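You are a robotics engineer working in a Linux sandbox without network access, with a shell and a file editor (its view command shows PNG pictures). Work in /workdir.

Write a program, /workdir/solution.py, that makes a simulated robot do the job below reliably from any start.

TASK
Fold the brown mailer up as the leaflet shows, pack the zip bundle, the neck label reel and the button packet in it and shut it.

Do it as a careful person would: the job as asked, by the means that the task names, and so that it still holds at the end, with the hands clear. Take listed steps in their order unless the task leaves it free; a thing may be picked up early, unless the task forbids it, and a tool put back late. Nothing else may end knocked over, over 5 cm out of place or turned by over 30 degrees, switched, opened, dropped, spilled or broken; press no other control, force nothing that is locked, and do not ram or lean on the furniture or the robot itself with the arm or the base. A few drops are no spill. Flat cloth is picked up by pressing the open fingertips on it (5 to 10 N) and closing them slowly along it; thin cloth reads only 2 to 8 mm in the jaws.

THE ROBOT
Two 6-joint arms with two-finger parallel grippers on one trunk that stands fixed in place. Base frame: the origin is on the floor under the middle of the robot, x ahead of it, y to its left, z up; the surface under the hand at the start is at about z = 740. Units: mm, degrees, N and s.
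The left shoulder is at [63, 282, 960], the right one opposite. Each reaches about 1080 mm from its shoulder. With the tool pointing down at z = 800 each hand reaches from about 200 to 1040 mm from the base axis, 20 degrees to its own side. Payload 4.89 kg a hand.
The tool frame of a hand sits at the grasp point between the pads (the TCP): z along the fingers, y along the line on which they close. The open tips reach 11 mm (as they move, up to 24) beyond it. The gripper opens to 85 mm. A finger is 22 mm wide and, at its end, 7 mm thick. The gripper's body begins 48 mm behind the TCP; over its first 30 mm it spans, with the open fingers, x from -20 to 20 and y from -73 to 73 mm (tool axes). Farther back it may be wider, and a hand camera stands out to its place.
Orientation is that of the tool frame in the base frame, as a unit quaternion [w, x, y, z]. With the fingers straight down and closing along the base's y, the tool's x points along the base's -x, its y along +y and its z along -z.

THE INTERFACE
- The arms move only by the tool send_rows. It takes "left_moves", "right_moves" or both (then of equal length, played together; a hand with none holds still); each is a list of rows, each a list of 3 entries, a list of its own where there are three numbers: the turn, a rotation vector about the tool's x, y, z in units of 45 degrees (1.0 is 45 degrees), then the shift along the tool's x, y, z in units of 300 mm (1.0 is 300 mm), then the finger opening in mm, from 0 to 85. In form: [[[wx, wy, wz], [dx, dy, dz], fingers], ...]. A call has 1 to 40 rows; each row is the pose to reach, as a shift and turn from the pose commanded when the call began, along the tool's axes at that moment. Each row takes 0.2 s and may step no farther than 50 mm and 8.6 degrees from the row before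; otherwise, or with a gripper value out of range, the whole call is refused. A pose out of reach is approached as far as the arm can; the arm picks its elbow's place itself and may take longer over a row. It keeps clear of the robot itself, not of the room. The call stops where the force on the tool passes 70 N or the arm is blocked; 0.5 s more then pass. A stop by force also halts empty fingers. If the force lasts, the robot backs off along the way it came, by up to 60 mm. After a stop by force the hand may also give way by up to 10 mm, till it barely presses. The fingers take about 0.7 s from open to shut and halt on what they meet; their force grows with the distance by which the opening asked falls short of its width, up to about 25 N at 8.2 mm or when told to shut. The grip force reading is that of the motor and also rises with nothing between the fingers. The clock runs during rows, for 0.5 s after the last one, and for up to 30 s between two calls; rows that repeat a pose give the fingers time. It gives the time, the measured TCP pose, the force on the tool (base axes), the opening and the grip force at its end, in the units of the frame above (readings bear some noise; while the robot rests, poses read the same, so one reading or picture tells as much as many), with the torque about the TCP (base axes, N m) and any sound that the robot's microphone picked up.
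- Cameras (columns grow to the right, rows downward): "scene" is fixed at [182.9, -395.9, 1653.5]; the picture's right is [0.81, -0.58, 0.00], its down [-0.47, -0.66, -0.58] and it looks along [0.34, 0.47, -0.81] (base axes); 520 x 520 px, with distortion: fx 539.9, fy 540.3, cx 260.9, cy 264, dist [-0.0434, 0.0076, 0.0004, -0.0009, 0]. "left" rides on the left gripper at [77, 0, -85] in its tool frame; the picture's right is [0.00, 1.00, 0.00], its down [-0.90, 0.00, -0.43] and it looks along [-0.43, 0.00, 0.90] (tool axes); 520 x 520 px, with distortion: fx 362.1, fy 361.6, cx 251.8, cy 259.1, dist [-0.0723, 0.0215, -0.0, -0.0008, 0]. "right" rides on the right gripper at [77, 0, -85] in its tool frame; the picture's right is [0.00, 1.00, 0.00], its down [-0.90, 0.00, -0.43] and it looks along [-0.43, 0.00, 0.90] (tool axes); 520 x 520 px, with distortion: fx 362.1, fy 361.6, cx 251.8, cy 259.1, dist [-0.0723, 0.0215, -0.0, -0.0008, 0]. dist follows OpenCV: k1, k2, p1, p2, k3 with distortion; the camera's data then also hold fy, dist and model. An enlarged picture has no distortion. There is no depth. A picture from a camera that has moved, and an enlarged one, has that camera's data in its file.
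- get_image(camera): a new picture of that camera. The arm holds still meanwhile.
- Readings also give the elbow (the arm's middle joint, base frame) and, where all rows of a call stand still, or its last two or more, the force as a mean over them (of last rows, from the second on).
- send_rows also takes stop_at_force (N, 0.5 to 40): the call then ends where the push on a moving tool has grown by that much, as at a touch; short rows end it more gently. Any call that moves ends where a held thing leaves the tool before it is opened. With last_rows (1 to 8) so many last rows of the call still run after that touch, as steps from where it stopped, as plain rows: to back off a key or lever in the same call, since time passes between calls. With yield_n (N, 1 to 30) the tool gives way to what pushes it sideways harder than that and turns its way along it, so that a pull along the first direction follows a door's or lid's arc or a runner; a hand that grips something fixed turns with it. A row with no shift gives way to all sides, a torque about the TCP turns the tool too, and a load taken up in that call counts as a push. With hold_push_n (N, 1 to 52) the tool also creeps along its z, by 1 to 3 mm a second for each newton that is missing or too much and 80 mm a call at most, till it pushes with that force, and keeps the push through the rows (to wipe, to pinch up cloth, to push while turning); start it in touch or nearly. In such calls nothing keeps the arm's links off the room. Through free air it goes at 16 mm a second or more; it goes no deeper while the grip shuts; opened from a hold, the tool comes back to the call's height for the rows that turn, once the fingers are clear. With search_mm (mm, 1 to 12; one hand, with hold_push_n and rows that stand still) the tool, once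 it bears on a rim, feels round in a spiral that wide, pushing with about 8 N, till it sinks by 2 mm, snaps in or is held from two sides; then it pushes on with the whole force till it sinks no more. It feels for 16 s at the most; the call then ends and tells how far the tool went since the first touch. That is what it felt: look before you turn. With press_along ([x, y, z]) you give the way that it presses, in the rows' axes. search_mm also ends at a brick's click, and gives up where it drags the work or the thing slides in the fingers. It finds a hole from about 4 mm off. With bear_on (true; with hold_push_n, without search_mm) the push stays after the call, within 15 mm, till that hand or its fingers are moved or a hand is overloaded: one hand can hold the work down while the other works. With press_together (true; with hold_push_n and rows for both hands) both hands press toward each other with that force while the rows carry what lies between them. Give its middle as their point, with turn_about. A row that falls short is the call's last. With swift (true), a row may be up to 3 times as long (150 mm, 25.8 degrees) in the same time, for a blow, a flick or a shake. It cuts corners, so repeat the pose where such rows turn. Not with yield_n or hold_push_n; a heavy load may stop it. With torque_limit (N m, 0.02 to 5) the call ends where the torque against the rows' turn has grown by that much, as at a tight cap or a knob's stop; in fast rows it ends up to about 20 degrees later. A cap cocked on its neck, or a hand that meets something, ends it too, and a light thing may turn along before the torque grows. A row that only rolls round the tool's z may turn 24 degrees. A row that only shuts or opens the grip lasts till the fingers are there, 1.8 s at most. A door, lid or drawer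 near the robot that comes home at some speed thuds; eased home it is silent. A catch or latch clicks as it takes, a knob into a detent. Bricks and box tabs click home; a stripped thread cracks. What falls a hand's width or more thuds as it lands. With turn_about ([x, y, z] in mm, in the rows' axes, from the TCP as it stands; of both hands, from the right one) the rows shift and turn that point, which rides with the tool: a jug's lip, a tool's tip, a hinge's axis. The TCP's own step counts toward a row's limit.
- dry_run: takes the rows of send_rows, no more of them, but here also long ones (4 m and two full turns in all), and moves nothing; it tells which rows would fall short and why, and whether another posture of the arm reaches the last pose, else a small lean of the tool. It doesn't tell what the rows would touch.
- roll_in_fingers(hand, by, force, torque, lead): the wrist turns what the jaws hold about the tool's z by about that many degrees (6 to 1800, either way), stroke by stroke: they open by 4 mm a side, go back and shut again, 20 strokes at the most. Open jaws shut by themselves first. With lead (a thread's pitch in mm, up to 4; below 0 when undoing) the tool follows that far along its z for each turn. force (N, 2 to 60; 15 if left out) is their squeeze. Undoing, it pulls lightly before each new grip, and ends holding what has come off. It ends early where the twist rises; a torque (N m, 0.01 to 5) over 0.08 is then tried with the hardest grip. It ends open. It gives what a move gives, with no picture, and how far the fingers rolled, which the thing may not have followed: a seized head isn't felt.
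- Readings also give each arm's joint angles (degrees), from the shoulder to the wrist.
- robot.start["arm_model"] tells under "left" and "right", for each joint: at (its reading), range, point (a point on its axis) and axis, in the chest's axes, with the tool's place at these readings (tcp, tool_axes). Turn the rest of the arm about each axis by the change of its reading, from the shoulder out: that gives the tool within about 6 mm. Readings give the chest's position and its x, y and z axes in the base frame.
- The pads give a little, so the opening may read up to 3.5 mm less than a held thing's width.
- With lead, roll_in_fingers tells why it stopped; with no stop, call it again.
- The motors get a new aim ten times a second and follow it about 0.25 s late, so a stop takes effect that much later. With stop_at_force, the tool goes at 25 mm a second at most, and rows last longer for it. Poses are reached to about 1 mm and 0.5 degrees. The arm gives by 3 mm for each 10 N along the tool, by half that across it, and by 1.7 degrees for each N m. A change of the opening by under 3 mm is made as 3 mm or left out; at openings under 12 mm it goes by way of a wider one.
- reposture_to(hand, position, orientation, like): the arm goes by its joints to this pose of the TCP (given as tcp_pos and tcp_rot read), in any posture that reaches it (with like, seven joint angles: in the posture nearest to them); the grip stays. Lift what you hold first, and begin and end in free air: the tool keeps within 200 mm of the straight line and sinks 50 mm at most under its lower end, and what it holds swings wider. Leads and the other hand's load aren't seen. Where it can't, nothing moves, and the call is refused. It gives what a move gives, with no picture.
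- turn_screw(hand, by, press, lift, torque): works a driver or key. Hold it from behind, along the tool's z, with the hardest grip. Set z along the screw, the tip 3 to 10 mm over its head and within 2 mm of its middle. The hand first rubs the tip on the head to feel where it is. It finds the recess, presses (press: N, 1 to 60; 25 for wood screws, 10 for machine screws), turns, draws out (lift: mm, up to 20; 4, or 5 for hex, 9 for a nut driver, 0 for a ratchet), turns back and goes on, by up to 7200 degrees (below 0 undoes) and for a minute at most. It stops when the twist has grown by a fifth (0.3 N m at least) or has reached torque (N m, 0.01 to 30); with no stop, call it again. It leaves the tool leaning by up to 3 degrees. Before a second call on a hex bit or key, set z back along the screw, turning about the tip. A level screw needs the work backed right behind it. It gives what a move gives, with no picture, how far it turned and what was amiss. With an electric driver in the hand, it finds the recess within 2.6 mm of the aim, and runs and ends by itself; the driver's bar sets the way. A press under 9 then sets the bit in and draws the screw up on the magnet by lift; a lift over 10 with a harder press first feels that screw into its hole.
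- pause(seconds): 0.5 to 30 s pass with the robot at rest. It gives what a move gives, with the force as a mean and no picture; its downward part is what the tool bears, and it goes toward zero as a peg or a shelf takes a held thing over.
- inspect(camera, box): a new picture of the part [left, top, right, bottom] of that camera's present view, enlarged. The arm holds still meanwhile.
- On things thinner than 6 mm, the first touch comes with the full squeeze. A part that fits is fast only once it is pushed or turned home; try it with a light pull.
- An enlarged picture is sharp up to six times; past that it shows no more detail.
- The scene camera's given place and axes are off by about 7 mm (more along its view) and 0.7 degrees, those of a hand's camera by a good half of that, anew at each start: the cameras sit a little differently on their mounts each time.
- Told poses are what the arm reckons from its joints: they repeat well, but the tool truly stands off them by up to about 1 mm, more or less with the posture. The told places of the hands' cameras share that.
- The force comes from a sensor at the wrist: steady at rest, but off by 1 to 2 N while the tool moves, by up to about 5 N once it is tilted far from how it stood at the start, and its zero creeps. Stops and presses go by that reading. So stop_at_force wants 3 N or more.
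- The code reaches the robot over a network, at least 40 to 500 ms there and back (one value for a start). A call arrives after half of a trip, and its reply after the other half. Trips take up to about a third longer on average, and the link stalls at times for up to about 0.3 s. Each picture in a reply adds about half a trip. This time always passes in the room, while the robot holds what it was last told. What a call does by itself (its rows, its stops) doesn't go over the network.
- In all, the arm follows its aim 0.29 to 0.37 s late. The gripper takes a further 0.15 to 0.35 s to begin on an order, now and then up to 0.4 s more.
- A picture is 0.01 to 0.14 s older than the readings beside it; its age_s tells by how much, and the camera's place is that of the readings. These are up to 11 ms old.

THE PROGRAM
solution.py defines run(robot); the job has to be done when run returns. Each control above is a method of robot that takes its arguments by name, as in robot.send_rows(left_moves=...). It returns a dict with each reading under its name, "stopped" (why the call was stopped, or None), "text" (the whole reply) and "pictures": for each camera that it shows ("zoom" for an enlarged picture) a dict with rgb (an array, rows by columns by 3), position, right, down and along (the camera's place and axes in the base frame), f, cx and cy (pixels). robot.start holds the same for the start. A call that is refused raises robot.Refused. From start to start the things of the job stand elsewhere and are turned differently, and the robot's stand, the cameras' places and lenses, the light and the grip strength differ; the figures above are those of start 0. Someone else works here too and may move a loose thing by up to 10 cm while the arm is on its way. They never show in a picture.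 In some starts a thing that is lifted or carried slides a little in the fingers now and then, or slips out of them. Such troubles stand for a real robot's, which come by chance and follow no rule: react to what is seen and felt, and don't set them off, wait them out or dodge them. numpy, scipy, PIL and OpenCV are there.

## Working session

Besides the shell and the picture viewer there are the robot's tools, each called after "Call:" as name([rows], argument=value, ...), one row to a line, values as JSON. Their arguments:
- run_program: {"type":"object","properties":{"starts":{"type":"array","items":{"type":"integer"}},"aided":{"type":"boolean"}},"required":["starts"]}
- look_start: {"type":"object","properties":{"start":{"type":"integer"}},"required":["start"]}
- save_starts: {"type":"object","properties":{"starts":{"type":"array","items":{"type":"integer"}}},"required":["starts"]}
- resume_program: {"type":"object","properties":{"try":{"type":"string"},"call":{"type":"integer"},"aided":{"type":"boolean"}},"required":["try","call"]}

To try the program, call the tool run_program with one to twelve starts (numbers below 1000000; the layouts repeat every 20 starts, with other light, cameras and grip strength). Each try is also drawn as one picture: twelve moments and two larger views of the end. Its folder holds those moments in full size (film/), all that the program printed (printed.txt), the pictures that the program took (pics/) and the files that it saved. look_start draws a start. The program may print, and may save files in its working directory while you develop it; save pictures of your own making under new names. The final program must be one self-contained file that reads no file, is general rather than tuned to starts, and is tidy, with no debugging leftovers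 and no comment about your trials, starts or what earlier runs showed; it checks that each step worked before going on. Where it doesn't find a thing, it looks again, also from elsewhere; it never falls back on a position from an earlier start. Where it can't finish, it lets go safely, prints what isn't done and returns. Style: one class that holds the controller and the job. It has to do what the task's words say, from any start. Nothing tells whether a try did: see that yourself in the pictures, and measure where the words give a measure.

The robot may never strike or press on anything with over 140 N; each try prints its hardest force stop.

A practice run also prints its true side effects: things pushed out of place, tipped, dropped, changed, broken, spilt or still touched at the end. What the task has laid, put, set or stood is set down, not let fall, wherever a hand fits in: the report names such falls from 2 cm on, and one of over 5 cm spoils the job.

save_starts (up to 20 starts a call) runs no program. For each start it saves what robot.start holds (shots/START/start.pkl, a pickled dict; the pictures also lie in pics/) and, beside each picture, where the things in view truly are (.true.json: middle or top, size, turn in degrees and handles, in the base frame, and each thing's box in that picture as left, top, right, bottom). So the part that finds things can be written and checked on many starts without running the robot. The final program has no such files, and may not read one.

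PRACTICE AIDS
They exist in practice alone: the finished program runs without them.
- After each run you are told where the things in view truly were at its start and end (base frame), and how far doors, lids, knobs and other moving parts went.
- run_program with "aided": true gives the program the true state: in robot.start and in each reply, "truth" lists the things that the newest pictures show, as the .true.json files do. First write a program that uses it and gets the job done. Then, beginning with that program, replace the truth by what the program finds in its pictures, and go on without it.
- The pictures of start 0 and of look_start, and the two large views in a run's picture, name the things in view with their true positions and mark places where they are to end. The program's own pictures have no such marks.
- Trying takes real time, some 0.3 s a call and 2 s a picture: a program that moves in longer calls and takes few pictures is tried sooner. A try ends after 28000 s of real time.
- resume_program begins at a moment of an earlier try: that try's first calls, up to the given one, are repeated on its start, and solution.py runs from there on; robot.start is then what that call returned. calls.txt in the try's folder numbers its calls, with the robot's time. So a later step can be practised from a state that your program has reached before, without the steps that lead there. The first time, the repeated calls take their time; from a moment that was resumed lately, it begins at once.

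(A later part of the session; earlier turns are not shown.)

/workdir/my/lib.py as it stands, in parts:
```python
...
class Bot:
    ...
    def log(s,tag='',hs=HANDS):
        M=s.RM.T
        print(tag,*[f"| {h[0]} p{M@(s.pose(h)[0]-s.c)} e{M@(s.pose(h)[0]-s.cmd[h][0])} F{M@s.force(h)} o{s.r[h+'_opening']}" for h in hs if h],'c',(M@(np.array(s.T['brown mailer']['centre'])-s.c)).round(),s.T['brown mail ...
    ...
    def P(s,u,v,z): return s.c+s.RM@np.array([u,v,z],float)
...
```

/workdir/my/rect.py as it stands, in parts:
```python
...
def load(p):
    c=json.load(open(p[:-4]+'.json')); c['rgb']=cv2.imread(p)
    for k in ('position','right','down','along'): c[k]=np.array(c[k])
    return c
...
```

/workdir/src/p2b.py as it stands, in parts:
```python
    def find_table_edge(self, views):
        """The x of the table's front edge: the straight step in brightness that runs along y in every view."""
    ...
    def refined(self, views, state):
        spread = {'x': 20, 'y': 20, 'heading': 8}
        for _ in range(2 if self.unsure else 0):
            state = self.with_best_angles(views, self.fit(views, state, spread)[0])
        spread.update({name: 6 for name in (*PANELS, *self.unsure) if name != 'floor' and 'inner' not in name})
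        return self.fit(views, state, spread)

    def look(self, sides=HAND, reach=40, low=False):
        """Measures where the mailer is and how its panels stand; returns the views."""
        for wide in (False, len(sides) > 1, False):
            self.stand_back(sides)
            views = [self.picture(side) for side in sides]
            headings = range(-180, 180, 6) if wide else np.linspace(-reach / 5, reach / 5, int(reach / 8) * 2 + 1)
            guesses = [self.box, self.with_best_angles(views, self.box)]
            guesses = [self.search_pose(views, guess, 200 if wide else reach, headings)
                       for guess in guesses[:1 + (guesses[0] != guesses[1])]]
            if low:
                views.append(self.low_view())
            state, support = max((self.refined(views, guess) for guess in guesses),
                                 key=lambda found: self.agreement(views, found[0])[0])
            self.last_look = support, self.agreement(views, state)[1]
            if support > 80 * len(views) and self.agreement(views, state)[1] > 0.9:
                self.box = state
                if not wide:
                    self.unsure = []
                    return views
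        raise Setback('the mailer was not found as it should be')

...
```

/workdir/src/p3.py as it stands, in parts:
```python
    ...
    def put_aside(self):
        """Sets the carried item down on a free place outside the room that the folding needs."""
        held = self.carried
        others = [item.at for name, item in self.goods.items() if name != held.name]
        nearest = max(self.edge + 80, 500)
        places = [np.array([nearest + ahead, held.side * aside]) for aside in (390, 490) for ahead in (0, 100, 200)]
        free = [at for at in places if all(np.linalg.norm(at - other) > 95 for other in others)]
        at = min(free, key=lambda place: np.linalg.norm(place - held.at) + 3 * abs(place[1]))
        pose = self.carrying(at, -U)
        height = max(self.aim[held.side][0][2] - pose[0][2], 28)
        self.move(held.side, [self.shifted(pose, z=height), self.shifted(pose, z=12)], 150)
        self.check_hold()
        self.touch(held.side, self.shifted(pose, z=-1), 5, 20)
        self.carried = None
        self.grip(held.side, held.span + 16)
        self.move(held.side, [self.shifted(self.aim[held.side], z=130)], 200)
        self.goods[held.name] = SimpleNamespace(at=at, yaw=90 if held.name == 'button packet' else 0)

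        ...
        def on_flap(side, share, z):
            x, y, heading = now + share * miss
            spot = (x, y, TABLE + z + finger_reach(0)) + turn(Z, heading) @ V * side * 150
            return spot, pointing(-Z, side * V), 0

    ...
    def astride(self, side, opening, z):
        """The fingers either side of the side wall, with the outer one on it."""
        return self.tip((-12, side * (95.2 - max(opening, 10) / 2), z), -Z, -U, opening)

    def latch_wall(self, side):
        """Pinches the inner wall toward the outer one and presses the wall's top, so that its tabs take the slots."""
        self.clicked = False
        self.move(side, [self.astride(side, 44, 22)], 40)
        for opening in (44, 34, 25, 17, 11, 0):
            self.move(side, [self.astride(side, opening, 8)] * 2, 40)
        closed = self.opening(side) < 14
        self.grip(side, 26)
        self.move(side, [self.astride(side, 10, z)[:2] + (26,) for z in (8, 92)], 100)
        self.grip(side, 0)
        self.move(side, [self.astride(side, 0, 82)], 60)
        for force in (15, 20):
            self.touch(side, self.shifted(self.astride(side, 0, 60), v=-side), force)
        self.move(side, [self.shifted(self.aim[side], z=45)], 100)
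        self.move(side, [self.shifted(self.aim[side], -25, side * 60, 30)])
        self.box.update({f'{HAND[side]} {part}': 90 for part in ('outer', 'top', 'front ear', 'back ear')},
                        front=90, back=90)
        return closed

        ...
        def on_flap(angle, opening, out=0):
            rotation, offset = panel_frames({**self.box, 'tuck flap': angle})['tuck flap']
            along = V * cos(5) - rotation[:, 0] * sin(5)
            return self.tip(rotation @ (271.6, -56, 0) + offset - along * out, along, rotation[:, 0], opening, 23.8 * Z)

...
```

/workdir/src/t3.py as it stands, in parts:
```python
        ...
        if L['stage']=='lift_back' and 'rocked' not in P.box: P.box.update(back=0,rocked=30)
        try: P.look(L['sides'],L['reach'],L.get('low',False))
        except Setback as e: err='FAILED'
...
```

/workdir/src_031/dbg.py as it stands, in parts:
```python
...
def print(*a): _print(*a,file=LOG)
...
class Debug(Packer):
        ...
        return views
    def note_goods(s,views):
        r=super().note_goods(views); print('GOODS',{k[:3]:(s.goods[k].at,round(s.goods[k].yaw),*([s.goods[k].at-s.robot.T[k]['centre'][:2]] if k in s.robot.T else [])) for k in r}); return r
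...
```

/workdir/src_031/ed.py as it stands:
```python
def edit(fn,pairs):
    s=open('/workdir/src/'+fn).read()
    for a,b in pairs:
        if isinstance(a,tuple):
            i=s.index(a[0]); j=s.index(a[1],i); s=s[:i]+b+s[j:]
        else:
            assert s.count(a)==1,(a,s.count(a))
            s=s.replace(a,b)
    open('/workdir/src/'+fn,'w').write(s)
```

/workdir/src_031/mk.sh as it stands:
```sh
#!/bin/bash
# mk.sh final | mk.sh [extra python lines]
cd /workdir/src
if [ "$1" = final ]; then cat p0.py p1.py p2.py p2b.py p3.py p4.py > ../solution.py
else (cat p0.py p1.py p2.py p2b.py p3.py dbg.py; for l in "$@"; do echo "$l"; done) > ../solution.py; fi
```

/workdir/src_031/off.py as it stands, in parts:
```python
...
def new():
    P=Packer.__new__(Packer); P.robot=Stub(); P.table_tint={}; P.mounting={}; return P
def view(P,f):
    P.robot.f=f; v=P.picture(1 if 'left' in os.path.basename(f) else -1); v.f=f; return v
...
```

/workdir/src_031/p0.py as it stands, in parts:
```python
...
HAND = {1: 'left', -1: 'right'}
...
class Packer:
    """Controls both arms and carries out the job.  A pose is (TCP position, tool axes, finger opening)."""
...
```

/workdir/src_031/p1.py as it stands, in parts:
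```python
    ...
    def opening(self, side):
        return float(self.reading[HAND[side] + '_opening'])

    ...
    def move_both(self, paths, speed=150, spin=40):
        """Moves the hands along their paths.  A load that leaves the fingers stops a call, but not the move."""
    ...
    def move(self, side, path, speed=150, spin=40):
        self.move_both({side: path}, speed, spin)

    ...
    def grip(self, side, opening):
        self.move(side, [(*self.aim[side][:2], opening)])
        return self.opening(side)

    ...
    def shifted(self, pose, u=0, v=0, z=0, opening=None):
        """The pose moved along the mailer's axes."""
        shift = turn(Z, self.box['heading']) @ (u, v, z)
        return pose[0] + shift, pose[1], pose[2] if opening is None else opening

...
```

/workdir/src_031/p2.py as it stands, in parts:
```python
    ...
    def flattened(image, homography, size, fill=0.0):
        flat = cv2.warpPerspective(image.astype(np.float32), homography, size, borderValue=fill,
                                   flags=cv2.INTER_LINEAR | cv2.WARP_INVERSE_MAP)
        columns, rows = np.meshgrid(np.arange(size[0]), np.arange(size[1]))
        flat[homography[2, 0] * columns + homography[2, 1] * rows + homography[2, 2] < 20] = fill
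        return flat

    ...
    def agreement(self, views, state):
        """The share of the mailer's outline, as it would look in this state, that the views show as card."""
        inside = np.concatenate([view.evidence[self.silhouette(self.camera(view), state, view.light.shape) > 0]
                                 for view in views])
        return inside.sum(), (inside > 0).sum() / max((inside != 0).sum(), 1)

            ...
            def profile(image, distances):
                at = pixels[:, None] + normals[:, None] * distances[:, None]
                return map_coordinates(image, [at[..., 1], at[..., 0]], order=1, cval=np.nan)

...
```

Call:
resume_program(try="031_start41", call=150, aided=true)

```text
start 41: the program ran to its end; ended at 403 s after 28 calls; force stops 0; side effects: trims box back is still touched; trims box right back ear is still touched; trims box left roll is still touched; picture: runs/032_start41/film.png
truly, at the start (base frame, mm): brown mailer middle [522.0, 35.0, 741.0], turned -99.0 degrees; zip bundle middle [428.0, 400.0, 748.0], turned 126.0 degrees; brown mailer inside top [526.0, 34.0, 743.0], turned -99.0 degrees; brown mailer left inner wall middle [553.0, 238.0, 741.0], turned to 0.0 degrees (shut 90.0, open 0.0); brown mailer left back ear middle [626.0, 134.0, 741.0], turned to 0.0 degrees (shut 90.0, open 0.0); brown mailer left lid wing middle [713.0, 115.0, 741.0], turned to 0.0 degrees (shut 90.0, open 0.0); brown mailer left wall top middle [547.0, 201.0, 741.0], turned to 0.0 degrees (shut 90.0, open 0.0); brown mailer left outer wall middle [542.0, 162.0, 741.0], turned to -0.0 degrees (shut 90.0, open 0.0); mailer leaflet middle [924.0, 67.0, 873.0], turned -96.0 degrees; brown mailer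 back wall middle [611.0, 21.0, 741.0], turned to -0.0 degrees (shut 90.0, open 0.0); brown mailer lid middle [698.0, 8.0, 741.0], turned to -0.0 degrees (shut 90.0, open 0.0); brown mailer left front ear middle [452.0, 160.0, 741.0], turned to -0.0 degrees (shut 90.0, open 0.0); brown mailer right lid wing middle [681.0, -99.0, 741.0], turned to 0.0 degrees (shut 90.0, open 0.0); brown mailer tuck flap middle [781.0, -5.0, 741.0], turned to -0.0 degrees (shut 90.0, open 0.0); brown mailer right back ear middle [592.0, -91.0, 741.0], turned to 0.0 degrees (shut 90.0, open 0.0); brown mailer front wall middle [434.0, 48.0, 741.0], turned to 0.0 degrees (shut 90.0, open 0.0)
truly, at the end (base frame, mm): brown mailer middle [493.0, 0.0, 742.0], turned -90.0 degrees; zip bundle middle [428.0, 400.0, 748.0], turned 126.0 degrees; brown mailer inside top [497.0, 0.0, 743.0], turned -90.0 degrees; brown mailer right back ear middle [548.0, -114.0, 776.0], turned to -0.1 degrees (shut 90.0, open 0.0); brown mailer left wall top middle [494.0, 89.0, 812.0], turned to 94.1 degrees (shut 90.0, open 0.0); brown mailer left outer wall middle [494.0, 93.0, 777.0], turned to 90.4 degrees (shut 90.0, open 0.0); brown mailer left inner wall middle [493.0, 86.0, 777.0], turned to 86.3 degrees (shut 90.0, open 0.0); brown mailer left front ear middle [462.0, 90.0, 776.0], turned to 90.0 degrees (shut 90.0, open 0.0); brown mailer right lid wing middle [552.0, -109.0, 864.0], turned to 0.0 degrees (shut 90.0, open 0.0); brown mailer left lid wing middle [553.0, 108.0, 864.0], turned to 1.2 degrees (shut 90.0, open 0.0); brown mailer right outer wall middle [493.0, -129.0, 742.0], turned to 0.3 degrees (shut 90.0, open 0.0); brown mailer back wall middle [549.0, -1.0, 777.0], turned to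 87.3 degrees (shut 90.0, open 0.0); brown mailer right front ear middle [437.0, -114.0, 776.0], turned to -0.9 degrees (shut 90.0, open 0.0); brown mailer front wall middle [438.0, 0.0, 777.0], turned to 87.9 degrees (shut 90.0, open 0.0); brown mailer lid middle [553.0, 0.0, 865.0], turned to 0.2 degrees (shut 90.0, open 0.0); brown mailer tuck flap middle [557.0, 0.0, 949.0], turned to -0.4 degrees (shut 90.0, open 0.0)
truly, parts that move: brown mailer left inner wall turns from 90 (shut) to 0 (open) degrees: 0 at the start, 0 to 110.2 on the way, 86.3 at the end; brown mailer left back ear turns from 90 (shut) to 0 (open) degrees: 0 at the start, -4.6 to 146.1 on the way, 90 at the end; brown mailer left lid wing turns from 90 (shut) to 0 (open) degrees: 0 at the start, 0 to 1.6 on the way, 1.2 at the end; brown mailer left wall top turns from 90 (shut) to 0 (open) degrees: 0 at the start, -0.2 to 94.1 on the way, 94.1 at the end; brown mailer left outer wall turns from 90 (shut) to 0 (open) degrees: -0 at the start, -0 to 90.4 on the way, 90.4 at the end; brown mailer back wall turns from 90 (shut) to 0 (open) degrees: -0 at the start, -0 to 137.9 on the way, 87.3 at the end; brown mailer lid turns from 90 (shut) to 0 (open) degrees: -0 at the start, -0 to 13.5 on the way, 0.2 at the end; brown mailer left front ear turns from 90 (shut) to 0 (open) degrees: -0 at the start, -6.2 to 144.8 on the way, 90 at the end
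```

```bash
cd /workdir; sed 's/ lfe=90 lbe=90 lO=90//; s/\[ */[/g; s/  */ /g' runs/032_start41/log.txt | cut -c1-200
```

```text
start f=82.7 b=86.8 lO=90.0 lT=69.9 lI=110.2 lfe=89.5 lbe=89.5 Lid=0.2 tF=-0.4
 #2 run:1359 |l p[-12. 90. 32.] e[0.2 -0.2 2. ] F[-1. 1. 4.] o9.3 c[0.6 -0.2] z2 h0 f=83 b=87 lT=70 lI=110
down 2 f=82.7 b=86.8 lO=90.0 lT=70.0 lI=110.0 lfe=89.5 lbe=89.5 Lid=0.2 tF=-0.4
 #4 run:1359 |l p[-12. 90. 32.] e[0.2 -0.1 3.9] F[-2. 2. 11.] o9.3 c[-0.4 -0.2] z2 h0 f=83 b=87 lT=70 lI=110
down 4 f=82.7 b=86.8 lO=90.0 lT=70.4 lI=109.7 lfe=89.5 lbe=89.5 Lid=0.2 tF=-0.4
 #6 run:1359 |l p[-12. 90. 32.] e[0.2 -0.1 5.9] F[-4. 3. 16.] o9.3 c[0.6 -0.2] z2 h0 f=83 b=87 lT=71 lI=109
down 6 f=82.7 b=86.9 lO=90.0 lT=71.1 lI=109.0 lfe=89.5 lbe=89.5 Lid=0.2 tF=-0.4
 #8 run:1359 |l p[-12. 90. 32.] e[0.4 -0.2 7.7] F[-4. 4. 20.] o9.3 c[0.6 -0.2] z2 h0 f=83 b=87 lT=72 lI=108
down 8 f=82.7 b=86.9 lO=90.0 lT=72.9 lI=107.2 lfe=89.5 lbe=89.5 Lid=0.2 tF=-0.4
 #10 run:1359 |l p[-12. 90. 31.] e[0.5 -0.4 8.7] F[-5. 4. 23.] o9.3 c[0.6 -0.2] z2 h0 f=83 b=87 lT=79 lI=102
down 10 f=82.7 b=87.0 lO=90.0 lT=79.1 lI=101.2 lfe=89.5 lbe=89.5 Lid=0.2 tF=-0.4
 #12 run:1360 |l p[-12. 90. 31.] e[0.6 -0.1 -0.9] F[-0. 2. -0.] o9.3 c[0.6 -0.2] z2 h0 f=87 b=87 lT=80 lI=100 heard: click, click
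back f=86.9 b=87.2 lO=90.0 lT=79.9 lI=100.5 lfe=89.5 lbe=89.5 Lid=0.2 tF=-0.4
 #14 run:1361 |l p[-12. 90. 32.] e[0.5 -0.1 -0.5] F[0. 0. 0.] o26.4 c[0.6 0.8] z2 h0 f=87 b=87 lT=79 lI=100
open f=87.4 b=87.3 lO=89.7 lT=79.2 lI=100.1 lfe=89.5 lbe=89.5 Lid=0.2 tF=-0.4
 #16 run:1362 |l p[-11. 90. 116.] e[0.5 0.1 -0.3] F[1. -0. -1.] o26.4 c[0.6 0.8] z2 h0 f=87 b=87 lT=79 lI=100
 #17 run:1362 |l p[-11. 90. 116.] e[0.5 0.1 -0.5] F[0. 0. -1.] o0.0 c[0.6 0.8] z2 h0 f=88 b=87 lT=79 lI=100
 #18 run:1362 |l p[-11. 90. 105.] e[0.5 0.1 -0.4] F[0. 0. 0.] o0.0 c[0.6 0.8] z2 h0 f=88 b=87 lT=79 lI=100
 #19 run:1364 |l p[-12. 90. 99.] e[0.1 0.4 14.9] F[0. 1. 2.] o0.0 c[0.6 0.8] z2 h0 f=88 b=87 lT=81 lI=99 STOP touch
press 15 f=87.8 b=87.3 lO=90.1 lT=81.3 lI=98.9 lfe=89.6 lbe=89.6 Lid=0.2 tF=-0.4
 #21 run:1364 |l p[-12. 90. 98.] e[0.4 0.7 14.5] F[-1. 1. 2.] o0.0 c[0.6 0.8] z2 h0 f=88 b=87 lT=86 lI=93 STOP touch
press 20 f=87.9 b=87.3 lO=89.6 lT=86.0 lI=93.4 lfe=89.5 lbe=89.5 Lid=0.2 tF=-0.4
 #23 run:1364 |l p[-11. 90. 98.] e[1. 0.4 13.8] F[-2. 0. 3.] o0.0 c[0.6 0.8] z2 h0 f=88 b=87 lT=92 lI=87 STOP touch
press 25 f=87.9 b=87.3 lO=89.6 lT=92.1 lI=87.3 lfe=89.5 lbe=89.5 Lid=0.2 tF=-0.4
 #25 run:1364 |l p[-11. 90. 98.] e[1.2 0.4 13.7] F[-1. 1. 3.] o0.0 c[0.6 0.8] z2 h0 f=88 b=87 lT=93 lI=86 STOP touch
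press 30 f=87.9 b=87.3 lO=89.6 lT=93.1 lI=86.4 lfe=89.5 lbe=89.5 Lid=0.2 tF=-0.4
 #27 run:1364 |l p[-11. 89. 97.] e[1. -0.5 13.1] F[-7. 3. 34.] o0.0 c[0.6 0.8] z2 h0 f=88 b=87 lT=94 lI=86
press 35 f=87.9 b=87.3 lO=90.4 lT=94.1 lI=86.3 lfe=90.0 lbe=90.0 Lid=0.2 tF=-0.4
```

Call:
resume_program(try="031_start40", call=317, aided=true)

```text
start 40: the program ran to its end; ended at 778 s after 37 calls; force stops 0; side effects: none; picture: runs/033_start40/film.png
truly, at the start (base frame, mm): brown mailer middle [533.0, 40.0, 741.0], turned -79.0 degrees; zip bundle middle [602.0, 370.0, 748.0], turned -114.0 degrees; brown mailer inside top [537.0, 41.0, 743.0], turned -79.0 degrees; neck label reel middle [576.0, -384.0, 748.0], turned 61.0 degrees; button packet middle [453.0, -226.0, 748.0], turned 0.0 degrees; brown mailer left inner wall middle [493.0, 242.0, 741.0], turned to 0.0 degrees (shut 90.0, open 0.0); brown mailer left wall top middle [501.0, 205.0, 741.0], turned to 0.0 degrees (shut 90.0, open 0.0); brown mailer left outer wall middle [508.0, 167.0, 741.0], turned to -0.0 degrees (shut 90.0, open 0.0); brown mailer left back ear middle [597.0, 169.0, 741.0], turned to 0.0 degrees (shut 90.0, open 0.0); brown mailer left lid wing middle [686.0, 181.0, 741.0], turned to 0.0 degrees (shut 90.0, open 0.0); brown mailer left front ear middle [425.0, 135.0, 741.0], turned to -0.0 degrees (shut 90.0, open 0.0); brown mailer back wall middle [621.0, 57.0, 741.0], turned to -0.0 degrees (shut 90.0, open 0.0); brown mailer right inner wall middle [573.0, -162.0, 741.0], turned to 0.0 degrees (shut 90.0, open 0.0); brown mailer lid middle [707.0, 74.0, 741.0], turned to -0.0 degrees (shut 90.0, open 0.0); brown mailer front wall middle [446.0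, 23.0, 741.0], turned to 0.0 degrees (shut 90.0, open 0.0); brown mailer right wall top middle [566.0, -125.0, 741.0], turned to 0.0 degrees (shut 90.0, open 0.0)
truly, at the end (base frame, mm): brown mailer right wall top middle [497.0, -90.0, 812.0], turned to 90.5 degrees (shut 90.0, open 0.0); brown mailer left wall top middle [496.0, 91.0, 813.0], turned to 88.7 degrees (shut 90.0, open 0.0); brown mailer right lid wing middle [498.0, -81.0, 784.0], turned to 90.0 degrees (shut 90.0, open 0.0); brown mailer left lid wing middle [498.0, 82.0, 784.0], turned to 91.4 degrees (shut 90.0, open 0.0); brown mailer lid middle [496.0, 1.0, 810.0], turned to 91.4 degrees (shut 90.0, open 0.0); brown mailer right outer wall middle [497.0, -93.0, 777.0], turned to 89.6 degrees (shut 90.0, open 0.0); brown mailer right inner wall middle [497.0, -86.0, 778.0], turned to 88.9 degrees (shut 90.0, open 0.0); brown mailer left outer wall middle [496.0, 94.0, 777.0], turned to 89.6 degrees (shut 90.0, open 0.0); brown mailer left inner wall middle [496.0, 87.0, 778.0], turned to 90.7 degrees (shut 90.0, open 0.0); brown mailer back wall middle [550.0, 1.0, 777.0], turned to 91.1 degrees (shut 90.0, open 0.0); brown mailer front wall middle [442.0, 0.0, 777.0], turned to 89.3 degrees (shut 90.0, open 0.0); brown mailer tuck flap middle [445.0, 0.0, 776.0], turned to 88.2 degrees (shut 90.0, open 0.0)
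truly, parts that move: brown mailer left inner wall turns from 90 (shut) to 0 (open) degrees: 0 at the start, 0 to 109.6 on the way, 90.7 at the end; brown mailer left wall top turns from 90 (shut) to 0 (open) degrees: 0 at the start, 0 to 89 on the way, 88.7 at the end; brown mailer left outer wall turns from 90 (shut) to 0 (open) degrees: -0 at the start, -0 to 90.6 on the way, 89.6 at the end; brown mailer left back ear turns from 90 (shut) to 0 (open) degrees: 0 at the start, -4.8 to 146 on the way, 89.5 at the end; brown mailer left lid wing turns from 90 (shut) to 0 (open) degrees: 0 at the start, 0 to 159 on the way, 91.4 at the end; brown mailer left front ear turns from 90 (shut) to 0 (open) degrees: -0 at the start, -7.2 to 146.8 on the way, 89.5 at the end; brown mailer back wall turns from 90 (shut) to 0 (open) degrees: -0 at the start, -0 to 91.1 on the way, 91.1 at the end; brown mailer right inner wall turns from 90 (shut) to 0 (open) degrees: 0 at the start, 0 to 107.5 on the way, 88.9 at the end
```

```bash
cd /workdir; sed 's/ [lr][fb]e=[0-9]*//g; s/ [lr][OTI]=[0-9]*//g; s/\[ */[/g; s/  */ /g; s/\. / /g' runs/033_start40/log.txt | cut -c1-200
```

```text
 #1 press_down:271 |r p[0 -101 98.] e[0.4 0.6 0.4] F[0 -0 -1.] o70.4 c[0.7 0.6] z1 h-0 f=91 b=91 Lid=53 tF=54 lW=92 rW=90
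 #2 press_down:272 |r p[0 -101 88.] e[0.3 0.7 11.7] F[0 -1 1.] o70.4 c[0.7 0.6] z1 h-0 f=91 b=91 Lid=53 tF=54 lW=92 rW=90 STOP touch
 #3 press_down:274 |r p[1 -101 86.] e[1.1 0.9 -1.1] F[-3 1 25.] o72.3 c[0.7 0.6] z2 h-0 f=91 b=91 Lid=53 tF=54 lW=92 rW=90
 #4 open_lid:1146 |l p[-74 78 99.] e[-0.7 0.3 -0 ] F[0 -0 -0.] o0.0 c[0.7 0.6] z2 h-0 tF=54 lW=92 rW=90
 #5 open_lid:1147 |l p[44 78 204.] e[-0.4 0.1 0.4] F[0 1 -2.] o0.0 c[0.7 0.6] z3 h-0 f=91 b=89 Lid=-11 tF=44 lW=91 rW=90
 #7 open_lid:1149 |l p[-65 148 129.] e[-0.7 0.2 0.6] F[1 -1 -1.] o0.0 c[1.7 0.5] z2 h-0 b=89 Lid=5 lW=91 rW=90
 #8 stop_pressing:279 |r p[0 -137 134.] e[-0.9 4.2 -14 ] F[0 -0 -1.] o60.5 c[1.7 0.5] z1 h-0 lW=91 rW=90 STOP stopped in row 3 (right hand): the held thing left the tool; the commanded pose is now the
 #9 stand_back:297 |l p[17 140 320.] e[0.8 -0 0 ] F[1 -1 -1.] o84.8 |r p[14 -140 319.] e[-0.5 -0.1 -0.6] F[-0 0 0.] o84.8 c[1.7 0.5] z1 h-0 Lid=5 tF=54 lW=91 rW=90
LOOK #11 shut [495.6 -0.1 0.2] f=91 b=89 Lid=5 tF=53 lW=89 rW=87 (346 0.98) ERR [-0.4 -1.1 0.2] lT+5
 #12 press_down:271 |r p[-0 -102 98.] e[-0.2 -0.1 -0.2] F[0 -1 -0.] o70.1 c[0.4 1.1] z1 h-0 f=91 b=89 Lid=5 tF=54 lW=91 rW=90
 #13 press_down:272 |r p[-0 -102 87.] e[-0.3 -0.1 11.3] F[-0 -1 1.] o70.1 c[0.4 1.1] z1 h-0 f=91 b=89 Lid=5 tF=54 lW=91 rW=90 STOP touch
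 #14 press_down:274 |r p[1 -102 86.] e[1.2 0.2 -1.1] F[-3 1 25.] o72.3 c[0.4 1.1] z2 h-0 f=91 b=89 Lid=5 tF=54 lW=91 rW=90
 #15 shut:1182 |l p[38 10 230.] e[-0.9 0.2 0.1] F[1 -1 -0.] o44.5 c[0.4 1.1] z2 h-0 f=91 b=89 Lid=5 tF=54 lW=91 rW=90
 #16 shut:1183 |l p[25 10 176.] e[-0.8 0.2 1.6] F[-1 -1 2.] o44.8 c[0.4 1.1] z1 h-0 f=91 b=89 Lid=16 tF=107 lW=91 rW=90
 #17 shut:1189 |l p[15 10 166.] e[-0.7 0.2 0.9] F[-1 -0 2.] o44.8 c[0.4 1.1] z1 h-0 b=89 Lid=24 tF=110 lW=91 rW=90
 #18 shut:1189 |l p[2 10 158.] e[-0.9 0.4 1.7] F[-1 -1 2.] o44.8 c[0.4 1.1] z1 h-0 b=89 Lid=33 tF=109 lW=91 rW=90
 #19 shut:1189 |l p[-8 10 148.] e[-1.1 0.2 1.7] F[-1 -1 3.] o44.8 c[0.4 1.1] z1 h-0 f=91 Lid=41 tF=110 lW=91 rW=90
 #20 shut:1189 |l p[-16 10 138.] e[-1.1 0.3 1.4] F[-2 -1 3.] o44.8 c[0.4 1.1] z1 h-0 f=91 Lid=49 tF=111 lW=91 rW=90
 #21 shut:1189 |l p[-19 10 131.] e[-1.4 0.2 1.4] F[-2 -0 2.] o44.8 c[0.4 1.1] z1 h-0 f=91 Lid=53 tF=110 lW=91 rW=90
 #22 shut:1189 |l p[-21 10 126.] e[-1.1 0.1 1.9] F[-2 0 4.] o45.1 c[0.4 1.1] z1 h-0 f=91 Lid=56 tF=109 lW=91 rW=90
 #23 shut:1189 |l p[-23 10 121.] e[0.1 0.2 1.8] F[0 -1 4.] o36.8 c[0.4 1.1] z1 h-0 f=91 Lid=60 tF=125 lW=91 rW=90
 #24 shut:1189 |l p[-26 10 118.] e[-0.7 0 2.1] F[-0 1 4.] o45.1 c[0.4 1.1] z1 h-0 f=91 Lid=62 tF=108 lW=91 rW=90
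 #25 shut:1189 |l p[-29 10 113.] e[-0.2 -0.1 1.4] F[3 0 2.] o44.5 c[0.4 1.1] z1 h-0 f=90 Lid=67 tF=106 lW=91 rW=90
 #26 shut:1189 |l p[-31 10 109.] e[-0.5 0.2 1.7] F[2 -2 2.] o44.5 c[0.4 1.1] z1 h-0 f=90 Lid=73 tF=104 lW=91 rW=90
 #27 shut:1190 |l p[-57 10 103.] e[-0.4 -0.3 1.1] F[1 -0 1.] o44.5 c[0.4 1.1] z1 h-0 f=90 Lid=84 tF=95 lW=91 rW=90
 #28 shut:1191 |l p[-56 10 91.] e[0.3 0 5.7] F[2 1 12.] o45.1 c[0.4 1.1] z1 h-0 f=89 Lid=92 tF=88 rW=90
 #30 shut:1193 |l p[-57 10 156.] e[-0.6 -0.5 0.8] F[-0 -1 -0.] o44.2 c[0.4 1.1] z2 h-0 f=89 b=91 Lid=91 tF=88 rW=90
 #31 stop_pressing:279 |r p[-0 -137 135.] e[-1.6 4.6 -13.5] F[-1 -0 -0.] o69.4 c[0.4 1.1] z1 h-0 f=89 Lid=91 tF=88 lW=91 rW=90 STOP stopped in row 3 (right hand): the held thing left the tool; the com
 #32 stand_back:297 |l p[16 139 320.] e[0.7 -0.7 -0.5] F[-0 0 -1.] o85.1 |r p[15 -140 320.] e[0.2 0 -0.3] F[-0 0 0.] o85.1 c[0.4 1.1] z1 h-0 Lid=91 lW=91 rW=90
 #35 low_view:527 |l p[15 176 179.] e[0.2 -0.3 0.8] F[1 -0 -1.] o85.1 c[0.4 1.1] z1 h-0 f=89 b=91 Lid=91 tF=88 lW=91
 #37 low_view:529 |l p[16 140 321.] e[0.4 0.1 0.6] F[-0 -0 -1.] o85.1 c[0.4 1.1] z1 h-0 Lid=91 lW=91 rW=90
LOOK #37 shut [495.5 -0.4 0.3] f=90 b=91 Lid=87 tF=91 lW=89 rW=87 (415 0.99) ERR [-0.5 -1.4 0.3] Lid-5 lT+5
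RESULT True
```

```bash
cd /workdir/src; cat > /tmp/e.py <<'E'
import sys; sys.path.insert(0,'/workdir/src')
from ed import edit
edit('p3.py',[
('''        """Pinches the inner wall toward the outer one and presses the wall's top, so that its tabs take the slots."""
''','''        """Pinches the inner wall to the outer one, pushes its tabs down into the slots and presses the wall's top."""
'''),
('''        closed = self.opening(side) < 14
        self.grip(side, 26)
''','''        closed = self.opening(side) < 14
        if closed:
            self.move(side, [self.astride(side, 0, z) for z in (-6, -6, 8)], 20)
        self.grip(side, 26)
'''),
("for force in (15, 20):","for force in (20, 25, 28):"),
('''        free = [at for at in places if all(np.linalg.norm(at - other) > 95 for other in others)]
        at = min(free, key=lambda place: np.linalg.norm(place - held.at) + 3 * abs(place[1]))
''','''        at = min(places, key=lambda place: (sum(max(0, 95 - np.linalg.norm(place - other)) for other in others),
                                            np.linalg.norm(place - held.at) + 3 * abs(place[1])))
'''),
])
edit('p2b.py',[('''            self.last_look = support, self.agreement(views, state)[1]
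''','')])
edit('dbg.py',[('''    def note_goods(s,views):''','''    def refined(s,views,state):
        r=super().refined(views,state); s.last_look=(r[1],s.agreement(views,r[0])[1]); return r
    def note_goods(s,views):''')])
edit('t3.py',[("        try: P.look(","        def ref(v,st):\n            r=Packer.refined(P,v,st); P.last_look=(r[1],P.agreement(v,r[0])[1]); return r\n        P.refined=ref\n        try: P.look(")])
E
python3 /tmp/e.py; ./mk.sh final; awk 'length>120{print FILENAME": "FNR": "length": "$0}' p0.py p1.py p2.py p2b.py p3.py; python3 -m pyflakes ../solution.py 2>&1 | head
```

```text
p2.py: 116: 121:             free = (profile(mask, np.array([1.5, 3, 5, 7])) < 0.5).all(1) & (profile(mask, np.array([-3.0])) > 0.5)[:, 0]
p2b.py: 9: 121:             layers = np.dstack([self.flattened(layer, homography, size) for layer in (np.log(view.light), 2 * view.red)])
p2b.py: 45: 121:             if name == 'neck label reel' and not orange[cv2.fillConvexPoly(np.zeros_like(flat), hull, 1) > 0].sum() > 20:
p3.py: 33: 121:             self.move(side, [(np.r_[hover[0][:2], max(self.aim[side][0][2] - 60, hover[0][2])], *hover[1:]), hover], 230)
p3.py: 175: 123:             self.move_both({side: [on_flap(side, share, -4) for share in np.linspace(0.15, 1.05, 7)] for side in HAND}, 60)
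python3.13: No module named pyflakes
```

```bash
cd /workdir/src; cat > /tmp/e.py <<'E'
import sys; sys.path.insert(0,'/workdir/src')
from ed import edit
edit('p2.py',[('''            free = (profile(mask, np.array([1.5, 3, 5, 7])) < 0.5).all(1) & (profile(mask, np.array([-3.0])) > 0.5)[:, 0]
''','''            covered = profile(mask, np.array([-3, 1.5, 3, 5, 7]))
            free = (covered[:, 0] > 0.5) & (covered[:, 1:] < 0.5).all(1)
''')])
edit('p2b.py',[('''            layers = np.dstack([self.flattened(layer, homography, size) for layer in (np.log(view.light), 2 * view.red)])
''','''            layers = self.flattened(np.dstack([np.log(view.light), 2 * view.red]), homography, size)
'''),
('''            if name == 'neck label reel' and not orange[cv2.fillConvexPoly(np.zeros_like(flat), hull, 1) > 0].sum() > 20:
''','''            if name == 'neck label reel' and orange[cv2.fillConvexPoly(np.zeros_like(flat), hull, 1) > 0].sum() <= 20:
''')])
edit('p3.py',[('''            self.move(side, [(np.r_[hover[0][:2], max(self.aim[side][0][2] - 60, hover[0][2])], *hover[1:]), hover], 230)
''','''            descent = max(self.aim[side][0][2] - 60 - hover[0][2], 0)
            self.move(side, [self.shifted(hover, z=descent), hover], 230)
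'''),
('''            self.move_both({side: [on_flap(side, share, -4) for share in np.linspace(0.15, 1.05, 7)] for side in HAND}, 60)
''','''            shares = np.linspace(0.15, 1.05, 7)
            self.move_both({side: [on_flap(side, share, -4) for share in shares] for side in HAND}, 60)
''')])
E
python3 /tmp/e.py; ./mk.sh; python3 mock.py 6 350; python3 t3.py 031_45 | cut -c1-150 | tail -8; cat t1.py | head -30
```

```text
The mailer is packed and shut.
raise_front           gap      28.7 call 34 lknu--grip raise_front:816
close_side 1          sing      0.3 call 85 right raise_flap:985
close_side -1         gap      26.0 call 143 lplug-grip close_side:1065
time 638 calls 276
tart45 220 pack neck labe 2 (335 0.97)  [ 1.4  0.6 -0.1] lT+3
tart45 230 pack button pa 1 (150 0.98)  [ 1.3  0.6 -0. ] 
tart45 239 pack button pa 2 (325 0.96)  [ 1.2  0.9 -0.1] 
tart45 245 bend_flap 1 (203 0.98)  [ 0.7  0.9 -0.5] f-4 lT+3
tart45 258 bend_flap 2 (329 0.97)  [ 1.1  0.6 -0. ] lT+3 tF=63
tart45 274 fold_wing -1 2 (354 0.97)  [ 0.5  0.8 -0.3] lT+3 rW=90
tart45 289 fold_wing 1 2 (357 0.97)  [ 0.4  0.8 -0.3]  lW=89
tart45 312 shut 2 (458 0.99)  [ 0.5  1.  -0.3] Lid-5 Lid=87 tF=90
from off import *
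import time
acc=[]
for s in (3,10,13,16):
    P=new(); fs=sorted(glob.glob(f'/workdir/runs/024_start{s}/pics/*.png'))[3:]; vs=[view(P,f) for f in fs]; t=time.time()
    st=P.search_pose(vs[:2],dict(x=560,y=60,heading=0),220,range(-180,180,5)); print(s,st,round(time.time()-t,1))
    st,n=P.fit(vs[:4],st,dict(x=30,y=30,heading=10))
    sp=dict(x=30,y=30,heading=10); sp.update({(sd,i):(4 if i<3 else .4) for sd in (1,-1) for i in range(6)})
    st,n=P.fit(vs[:4],st,sp); P.mounting={k:v for k,v in st.items() if isinstance(k,tuple)}
    print('  ',np.array([st[k] for k in ('x','y','heading')]),n,P.last_errors.std().round(2),np.array(list(P.mounting.values())),round(time.time()-t,1),P.agreement(vs[:4],st))
    for v in vs[:4]:
        a,n=P.fit([v],st,dict(x=30,y=30,heading=10)); print('     single',np.array([a[k]-st[k] for k in ('x','y','heading')]),n,np.mean(P.last_errors).round(2))
    b=P.search_pose(vs[4:],st,200,range(-80,80,4)); b,n=P.fit(vs[4:],b,dict(x=30,y=30,heading=10)); print('   after',np.array([b[k] for k in ('x','y','heading')]),n)
    for v,q in zip(vs[2:],(st,st,b,b)):
        H=P.camera(v)@np.r_[np.c_[turn(Z,q['heading']),[q['x'],q['y'],742.8]],[[0,0,0,1]]]@np.array([[.4,0,-140],[0,.4,-260],[0,0,0],[0,0,1]])
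        for flip in (1,0):
            im=cv2.warpPerspective(rgb(v),H,(1150,1301),flags=cv2.INTER_CUBIC|cv2.WARP_INVERSE_MAP)
            near=im[650:] if v.side>0 else im[:651][::-1]
        acc.append(near)
im=np.median(acc,0).astype(np.uint8); im=np.clip((im-40.)*1.5,0,255).astype(np.uint8); cv2.imwrite('/workdir/my/blank2.png',im)
for n,p in PANELS.items(): cv2.polylines(im,[np.int32((np.array(p[3])+(140,0))/.4*8)],True,(255,60,0),1,cv2.LINE_AA,3)
cv2.imwrite('/workdir/my/m.png',cv2.resize(im,None,fx=1.3,fy=1.3))
```

```bash
cd /workdir/src; cat > /tmp/t.py <<'E'
import sys; sys.path.insert(0,'/workdir/src')
from off import *
import pickle
for s in (40,45,49,57):
    d=f'/workdir/runs/031_start{s}'; D=pickle.load(open(d+'/looks.pkl','rb')); P=new(); P.table_tint=D['tint']; P.mounting=D['mounting']
    fs=[f for f in sorted(glob.glob(d+'/pics/*_left.png')+glob.glob(d+'/pics/*_right.png')) if '/000_' not in f][:4]
    vs=[view(P,f) for f in fs]; P.goods={}; print(s,D['edge'],P.find_table_edge(vs),P.note_goods(vs))
E
python3 /tmp/t.py; cat ../my/sum.sh
```

```text
40 348.0 348.0 {'zip bundle', 'button packet', 'neck label reel'}
45 400.0 400.0 {'zip bundle', 'button packet', 'neck label reel'}
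49 398.0 398.0 {'zip bundle', 'button packet', 'neck label reel'}
57 400.0 400.0 {'zip bundle', 'button packet', 'neck label reel'}
#!/bin/bash
# sum.sh RUN : short summary of the logs
for d in /workdir/runs/$1_start*; do echo "=== ${d##*_} $(grep -m1 -o 'edge .*' $d/log.txt) $(grep '^==' $d/log.txt | tail -1 | cut -d' ' -f2-5) | $(tail -1 $d/log.txt | cut -c1-90)"
grep "Setback\|False\|Giving\|Error\|STOP [^t]" $d/log.txt | grep -v "left the tool" | cut -c1-170; done
```

Call:
run_program(starts=[60,61,63,64,66,68,69,73,74,75,78,79])

```text
start 60: the program ran to its end; ended at 691 s after 339 calls; force stops 0; side effects: none; picture: runs/034_start60/film.png
truly, at the start (base frame, mm): brown mailer middle [533.0, 40.0, 741.0], turned -79.0 degrees; zip bundle middle [602.0, 371.0, 748.0], turned -114.0 degrees; brown mailer inside top [537.0, 41.0, 743.0], turned -79.0 degrees; neck label reel middle [576.0, -383.0, 748.0], turned 61.0 degrees; button packet middle [453.0, -226.0, 748.0], turned 0.0 degrees; brown mailer left lid wing middle [686.0, 181.0, 741.0], turned to 0.0 degrees (shut 90.0, open 0.0); brown mailer left back ear middle [597.0, 169.0, 741.0], turned to 0.0 degrees (shut 90.0, open 0.0); brown mailer left wall top middle [500.0, 205.0, 741.0], turned to 0.0 degrees (shut 90.0, open 0.0); brown mailer lid middle [707.0, 75.0, 741.0], turned to -0.0 degrees (shut 90.0, open 0.0); brown mailer left inner wall middle [493.0, 242.0, 741.0], turned to 0.0 degrees (shut 90.0, open 0.0); brown mailer left outer wall middle [508.0, 167.0, 741.0], turned to -0.0 degrees (shut 90.0, open 0.0); brown mailer back wall middle [621.0, 58.0, 741.0], turned to -0.0 degrees (shut 90.0, open 0.0); brown mailer tuck flap middle [790.0,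 91.0, 741.0], turned to -0.0 degrees (shut 90.0, open 0.0); mailer leaflet middle [934.0, 115.0, 873.0], turned -90.0 degrees; brown mailer right inner wall middle [573.0, -162.0, 741.0], turned to 0.0 degrees (shut 90.0, open 0.0); brown mailer left front ear middle [425.0, 135.0, 741.0], turned to -0.0 degrees (shut 90.0, open 0.0)
truly, at the end (base frame, mm): brown mailer right wall top middle [497.0, -89.0, 812.0], turned to 93.1 degrees (shut 90.0, open 0.0); brown mailer left wall top middle [495.0, 91.0, 812.0], turned to 92.9 degrees (shut 90.0, open 0.0); brown mailer right lid wing middle [499.0, -82.0, 784.0], turned to 89.2 degrees (shut 90.0, open 0.0); brown mailer left lid wing middle [497.0, 83.0, 784.0], turned to 89.9 degrees (shut 90.0, open 0.0); brown mailer lid middle [496.0, 1.0, 810.0], turned to 91.5 degrees (shut 90.0, open 0.0); brown mailer right outer wall middle [497.0, -93.0, 777.0], turned to 89.6 degrees (shut 90.0, open 0.0); brown mailer left outer wall middle [495.0, 94.0, 777.0], turned to 89.6 degrees (shut 90.0, open 0.0); brown mailer right inner wall middle [497.0, -86.0, 777.0], turned to 86.3 degrees (shut 90.0, open 0.0); brown mailer left inner wall middle [496.0, 87.0, 777.0], turned to 86.5 degrees (shut 90.0, open 0.0); brown mailer back wall middle [550.0, 1.0, 777.0], turned to 91.0 degrees (shut 90.0, open 0.0); brown mailer front wall middle [442.0, 0.0, 777.0], turned to 89.3 degrees (shut 90.0, open 0.0); brown mailer tuck flap middle [445.0, 0.0, 776.0], turned to 88.2 degrees (shut 90.0, open 0.0)
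truly, parts that move: brown mailer left lid wing turns from 90 (shut) to 0 (open) degrees: 0 at the start, 0 to 157 on the way, 89.9 at the end; brown mailer left back ear turns from 90 (shut) to 0 (open) degrees: 0 at the start, -4.2 to 147.5 on the way, 89.5 at the end; brown mailer left wall top turns from 90 (shut) to 0 (open) degrees: 0 at the start, -0.2 to 93.1 on the way, 92.9 at the end; brown mailer lid turns from 90 (shut) to 0 (open) degrees: -0 at the start, -1.8 to 91.5 on the way, 91.5 at the end; brown mailer left inner wall turns from 90 (shut) to 0 (open) degrees: 0 at the start, 0 to 102.3 on the way, 86.5 at the end; brown mailer left outer wall turns from 90 (shut) to 0 (open) degrees: -0 at the start, -0 to 90.5 on the way, 89.6 at the end; brown mailer back wall turns from 90 (shut) to 0 (open) degrees: -0 at the start, -0 to 91.1 on the way, 91 at the end; brown mailer tuck flap turns from 90 (shut) to 0 (open) degrees: -0 at the start, -0 to 116.5 on the way, 88.2 at the end

start 61: the program ran to its end; ended at 775 s after 324 calls; force stops 0; side effects: none; picture: runs/034_start61/film.png
truly, at the start (base frame, mm): brown mailer middle [522.0, 34.0, 741.0], turned -99.0 degrees; zip bundle middle [428.0, 399.0, 748.0], turned 126.0 degrees; brown mailer inside top [526.0, 34.0, 743.0], turned -99.0 degrees; neck label reel middle [400.0, -248.0, 748.0], turned -98.0 degrees; button packet middle [542.0, -274.0, 748.0], turned 82.0 degrees; brown mailer left inner wall middle [553.0, 238.0, 741.0], turned to 0.0 degrees (shut 90.0, open 0.0); brown mailer left wall top middle [547.0, 200.0, 741.0], turned to 0.0 degrees (shut 90.0, open 0.0); brown mailer left outer wall middle [542.0, 162.0, 741.0], turned to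 -0.0 degrees (shut 90.0, open 0.0); brown mailer right lid wing middle [681.0, -99.0, 741.0], turned to 0.0 degrees (shut 90.0, open 0.0); brown mailer left front ear middle [452.0, 160.0, 741.0], turned to -0.0 degrees (shut 90.0, open 0.0); brown mailer right back ear middle [592.0, -91.0, 741.0], turned to 0.0 degrees (shut 90.0, open 0.0); brown mailer left back ear middle [626.0, 134.0, 741.0], turned to 0.0 degrees (shut 90.0, open 0.0); brown mailer right inner wall middle [491.0, -169.0, 741.0], turned to 0.0 degrees (shut 90.0, open 0.0); brown mailer right wall top middle [497.0, -132.0, 741.0], turned to 0.0 degrees (shut 90.0, open 0.0); brown mailer right outer wall middle [503.0, -93.0, 741.0], turned to -0.0 degrees (shut 90.0, open 0.0); brown mailer lid middle [698.0, 8.0, 741.0], turned to -0.0 degrees (shut 90.0, open 0.0)
truly, at the end (base frame, mm): brown mailer middle [496.0, 1.0, 741.0], turned -90.0 degrees; brown mailer left wall top middle [496.0, 91.0, 812.0], turned to 92.8 degrees (shut 90.0, open 0.0); brown mailer right wall top middle [496.0, -90.0, 812.0], turned to 92.8 degrees (shut 90.0, open 0.0); brown mailer left lid wing middle [498.0, 82.0, 784.0], turned to 91.6 degrees (shut 90.0, open 0.0); brown mailer right lid wing middle [498.0, -81.0, 784.0], turned to 90.2 degrees (shut 90.0, open 0.0); brown mailer lid middle [496.0, 1.0, 810.0], turned to 91.4 degrees (shut 90.0, open 0.0); brown mailer left outer wall middle [496.0, 94.0, 777.0], turned to 89.6 degrees (shut 90.0, open 0.0); brown mailer right outer wall middle [496.0, -93.0, 777.0], turned to 89.6 degrees (shut 90.0, open 0.0); brown mailer left inner wall middle [496.0, 87.0, 777.0], turned to 86.6 degrees (shut 90.0, open 0.0); brown mailer right inner wall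 middle [496.0, -86.0, 777.0], turned to 86.6 degrees (shut 90.0, open 0.0); brown mailer back wall middle [549.0, 1.0, 777.0], turned to 91.1 degrees (shut 90.0, open 0.0); brown mailer front wall middle [441.0, 1.0, 777.0], turned to 89.3 degrees (shut 90.0, open 0.0); brown mailer tuck flap middle [444.0, 1.0, 776.0], turned to 88.2 degrees (shut 90.0, open 0.0)
truly, parts that move: brown mailer left inner wall turns from 90 (shut) to 0 (open) degrees: 0 at the start, 0 to 102 on the way, 86.6 at the end; brown mailer left wall top turns from 90 (shut) to 0 (open) degrees: 0 at the start, 0 to 93.1 on the way, 92.8 at the end; brown mailer left outer wall turns from 90 (shut) to 0 (open) degrees: -0 at the start, -0.1 to 90.4 on the way, 89.6 at the end; brown mailer right lid wing turns from 90 (shut) to 0 (open) degrees: 0 at the start, 0 to 156.3 on the way, 90.2 at the end; brown mailer left front ear turns from 90 (shut) to 0 (open) degrees: -0 at the start, -8.2 to 145.9 on the way, 89.5 at the end; brown mailer right back ear turns from 90 (shut) to 0 (open) degrees: 0 at the start, -1 to 146.5 on the way, 89.5 at the end; brown mailer left back ear turns from 90 (shut) to 0 (open) degrees: 0 at the start, -4.6 to 147.4 on the way, 89.5 at the end; brown mailer right inner wall turns from 90 (shut) to 0 (open) degrees: 0 at the start, 0 to 99.8 on the way, 86.6 at the end

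start 63: the program ran to its end; ended at 742 s after 329 calls; force stops 0; side effects: none; picture: runs/034_start63/film.png
truly, at the start (base frame, mm): brown mailer middle [581.0, 27.0, 741.0], turned -97.0 degrees; zip bundle middle [717.0, 322.0, 748.0], turned -153.0 degrees; brown mailer inside top [585.0, 27.0, 743.0], turned -97.0 degrees; neck label reel middle [536.0, -264.0, 748.0], turned -2.0 degrees; button packet middle [698.0, -345.0, 748.0], turned 25.0 degrees; brown mailer left front ear middle [508.0, 152.0, 741.0], turned to -0.0 degrees (shut 90.0, open 0.0); brown mailer left wall top middle [602.0, 194.0, 741.0], turned to 0.0 degrees (shut 90.0, open 0.0); brown mailer left inner wall middle [607.0, 232.0, 741.0], turned to 0.0 degrees (shut 90.0, open 0.0); brown mailer left outer wall middle [597.0, 155.0, 741.0], turned to -0.0 degrees (shut 90.0, open 0.0); brown mailer front wall middle [492.0, 39.0, 741.0], turned to 0.0 degrees (shut 90.0, open 0.0); brown mailer left back ear middle [683.0, 129.0, 741.0], turned to 0.0 degrees (shut 90.0, open 0.0); brown mailer right inner wall middle [554.0, -177.0, 741.0], turned to 0.0 degrees (shut 90.0, open 0.0); brown mailer right wall top middle [559.0, -139.0, 741.0], turned to 0.0 degrees (shut 90.0, open 0.0); brown mailer right back ear middle [653.0, -97.0, 741.0], turned to 0.0 degrees (shut 90.0, open 0.0); brown mailer right lid wing middle [742.0, -103.0, 741.0], turned to 0.0 degrees (shut 90.0, open 0.0); brown mailer back wall middle [670.0, 16.0, 741.0], turned to -0.0 degrees (shut 90.0, open 0.0)
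truly, at the end (base frame, mm): brown mailer left wall top middle [557.0, 90.0, 812.0], turned to 92.8 degrees (shut 90.0, open 0.0); brown mailer right wall top middle [557.0, -90.0, 812.0], turned to 93.0 degrees (shut 90.0, open 0.0); brown mailer left lid wing middle [559.0, 82.0, 784.0], turned to 90.1 degrees (shut 90.0, open 0.0); brown mailer right lid wing middle [559.0, -82.0, 784.0], turned to 90.2 degrees (shut 90.0, open 0.0); brown mailer lid middle [557.0, 0.0, 810.0], turned to 91.4 degrees (shut 90.0, open 0.0); brown mailer left outer wall middle [557.0, 93.0, 777.0], turned to 89.6 degrees (shut 90.0, open 0.0); brown mailer right outer wall middle [557.0, -94.0, 777.0], turned to 89.6 degrees (shut 90.0, open 0.0); brown mailer left inner wall middle [557.0, 86.0, 777.0], turned to 86.6 degrees (shut 90.0, open 0.0); brown mailer right inner wall middle [557.0, -86.0, 777.0], turned to 86.4 degrees (shut 90.0, open 0.0); brown mailer back wall middle [610.0, 0.0, 777.0], turned to 91.1 degrees (shut 90.0, open 0.0); brown mailer front wall middle [503.0, 0.0, 777.0], turned to 89.3 degrees (shut 90.0, open 0.0); brown mailer tuck flap middle [506.0, 0.0, 776.0], turned to 88.2 degrees (shut 90.0, open 0.0)
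truly, parts that move: brown mailer left front ear turns from 90 (shut) to 0 (open) degrees: -0 at the start, -8.3 to 146.2 on the way, 89.5 at the end; brown mailer left wall top turns from 90 (shut) to 0 (open) degrees: 0 at the start, 0 to 93.1 on the way, 92.8 at the end; brown mailer left inner wall turns from 90 (shut) to 0 (open) degrees: 0 at the start, 0 to 102.5 on the way, 86.6 at the end; brown mailer left outer wall turns from 90 (shut) to 0 (open) degrees: -0 at the start, -0 to 90.5 on the way, 89.6 at the end; brown mailer front wall turns from 90 (shut) to 0 (open) degrees: 0 at the start, 0 to 139.1 on the way, 89.3 at the end; brown mailer left back ear turns from 90 (shut) to 0 (open) degrees: 0 at the start, -4.7 to 147.8 on the way, 89.5 at the end; brown mailer right inner wall turns from 90 (shut) to 0 (open) degrees: 0 at the start, 0 to 99.6 on the way, 86.4 at the end; brown mailer right wall top turns from 90 (shut) to 0 (open) degrees: 0 at the start, 0 to 99.3 on the way, 93 at the end

start 64: the program ran to its end; ended at 698 s after 348 calls; force stops 0; side effects: none; picture: runs/034_start64/film.png
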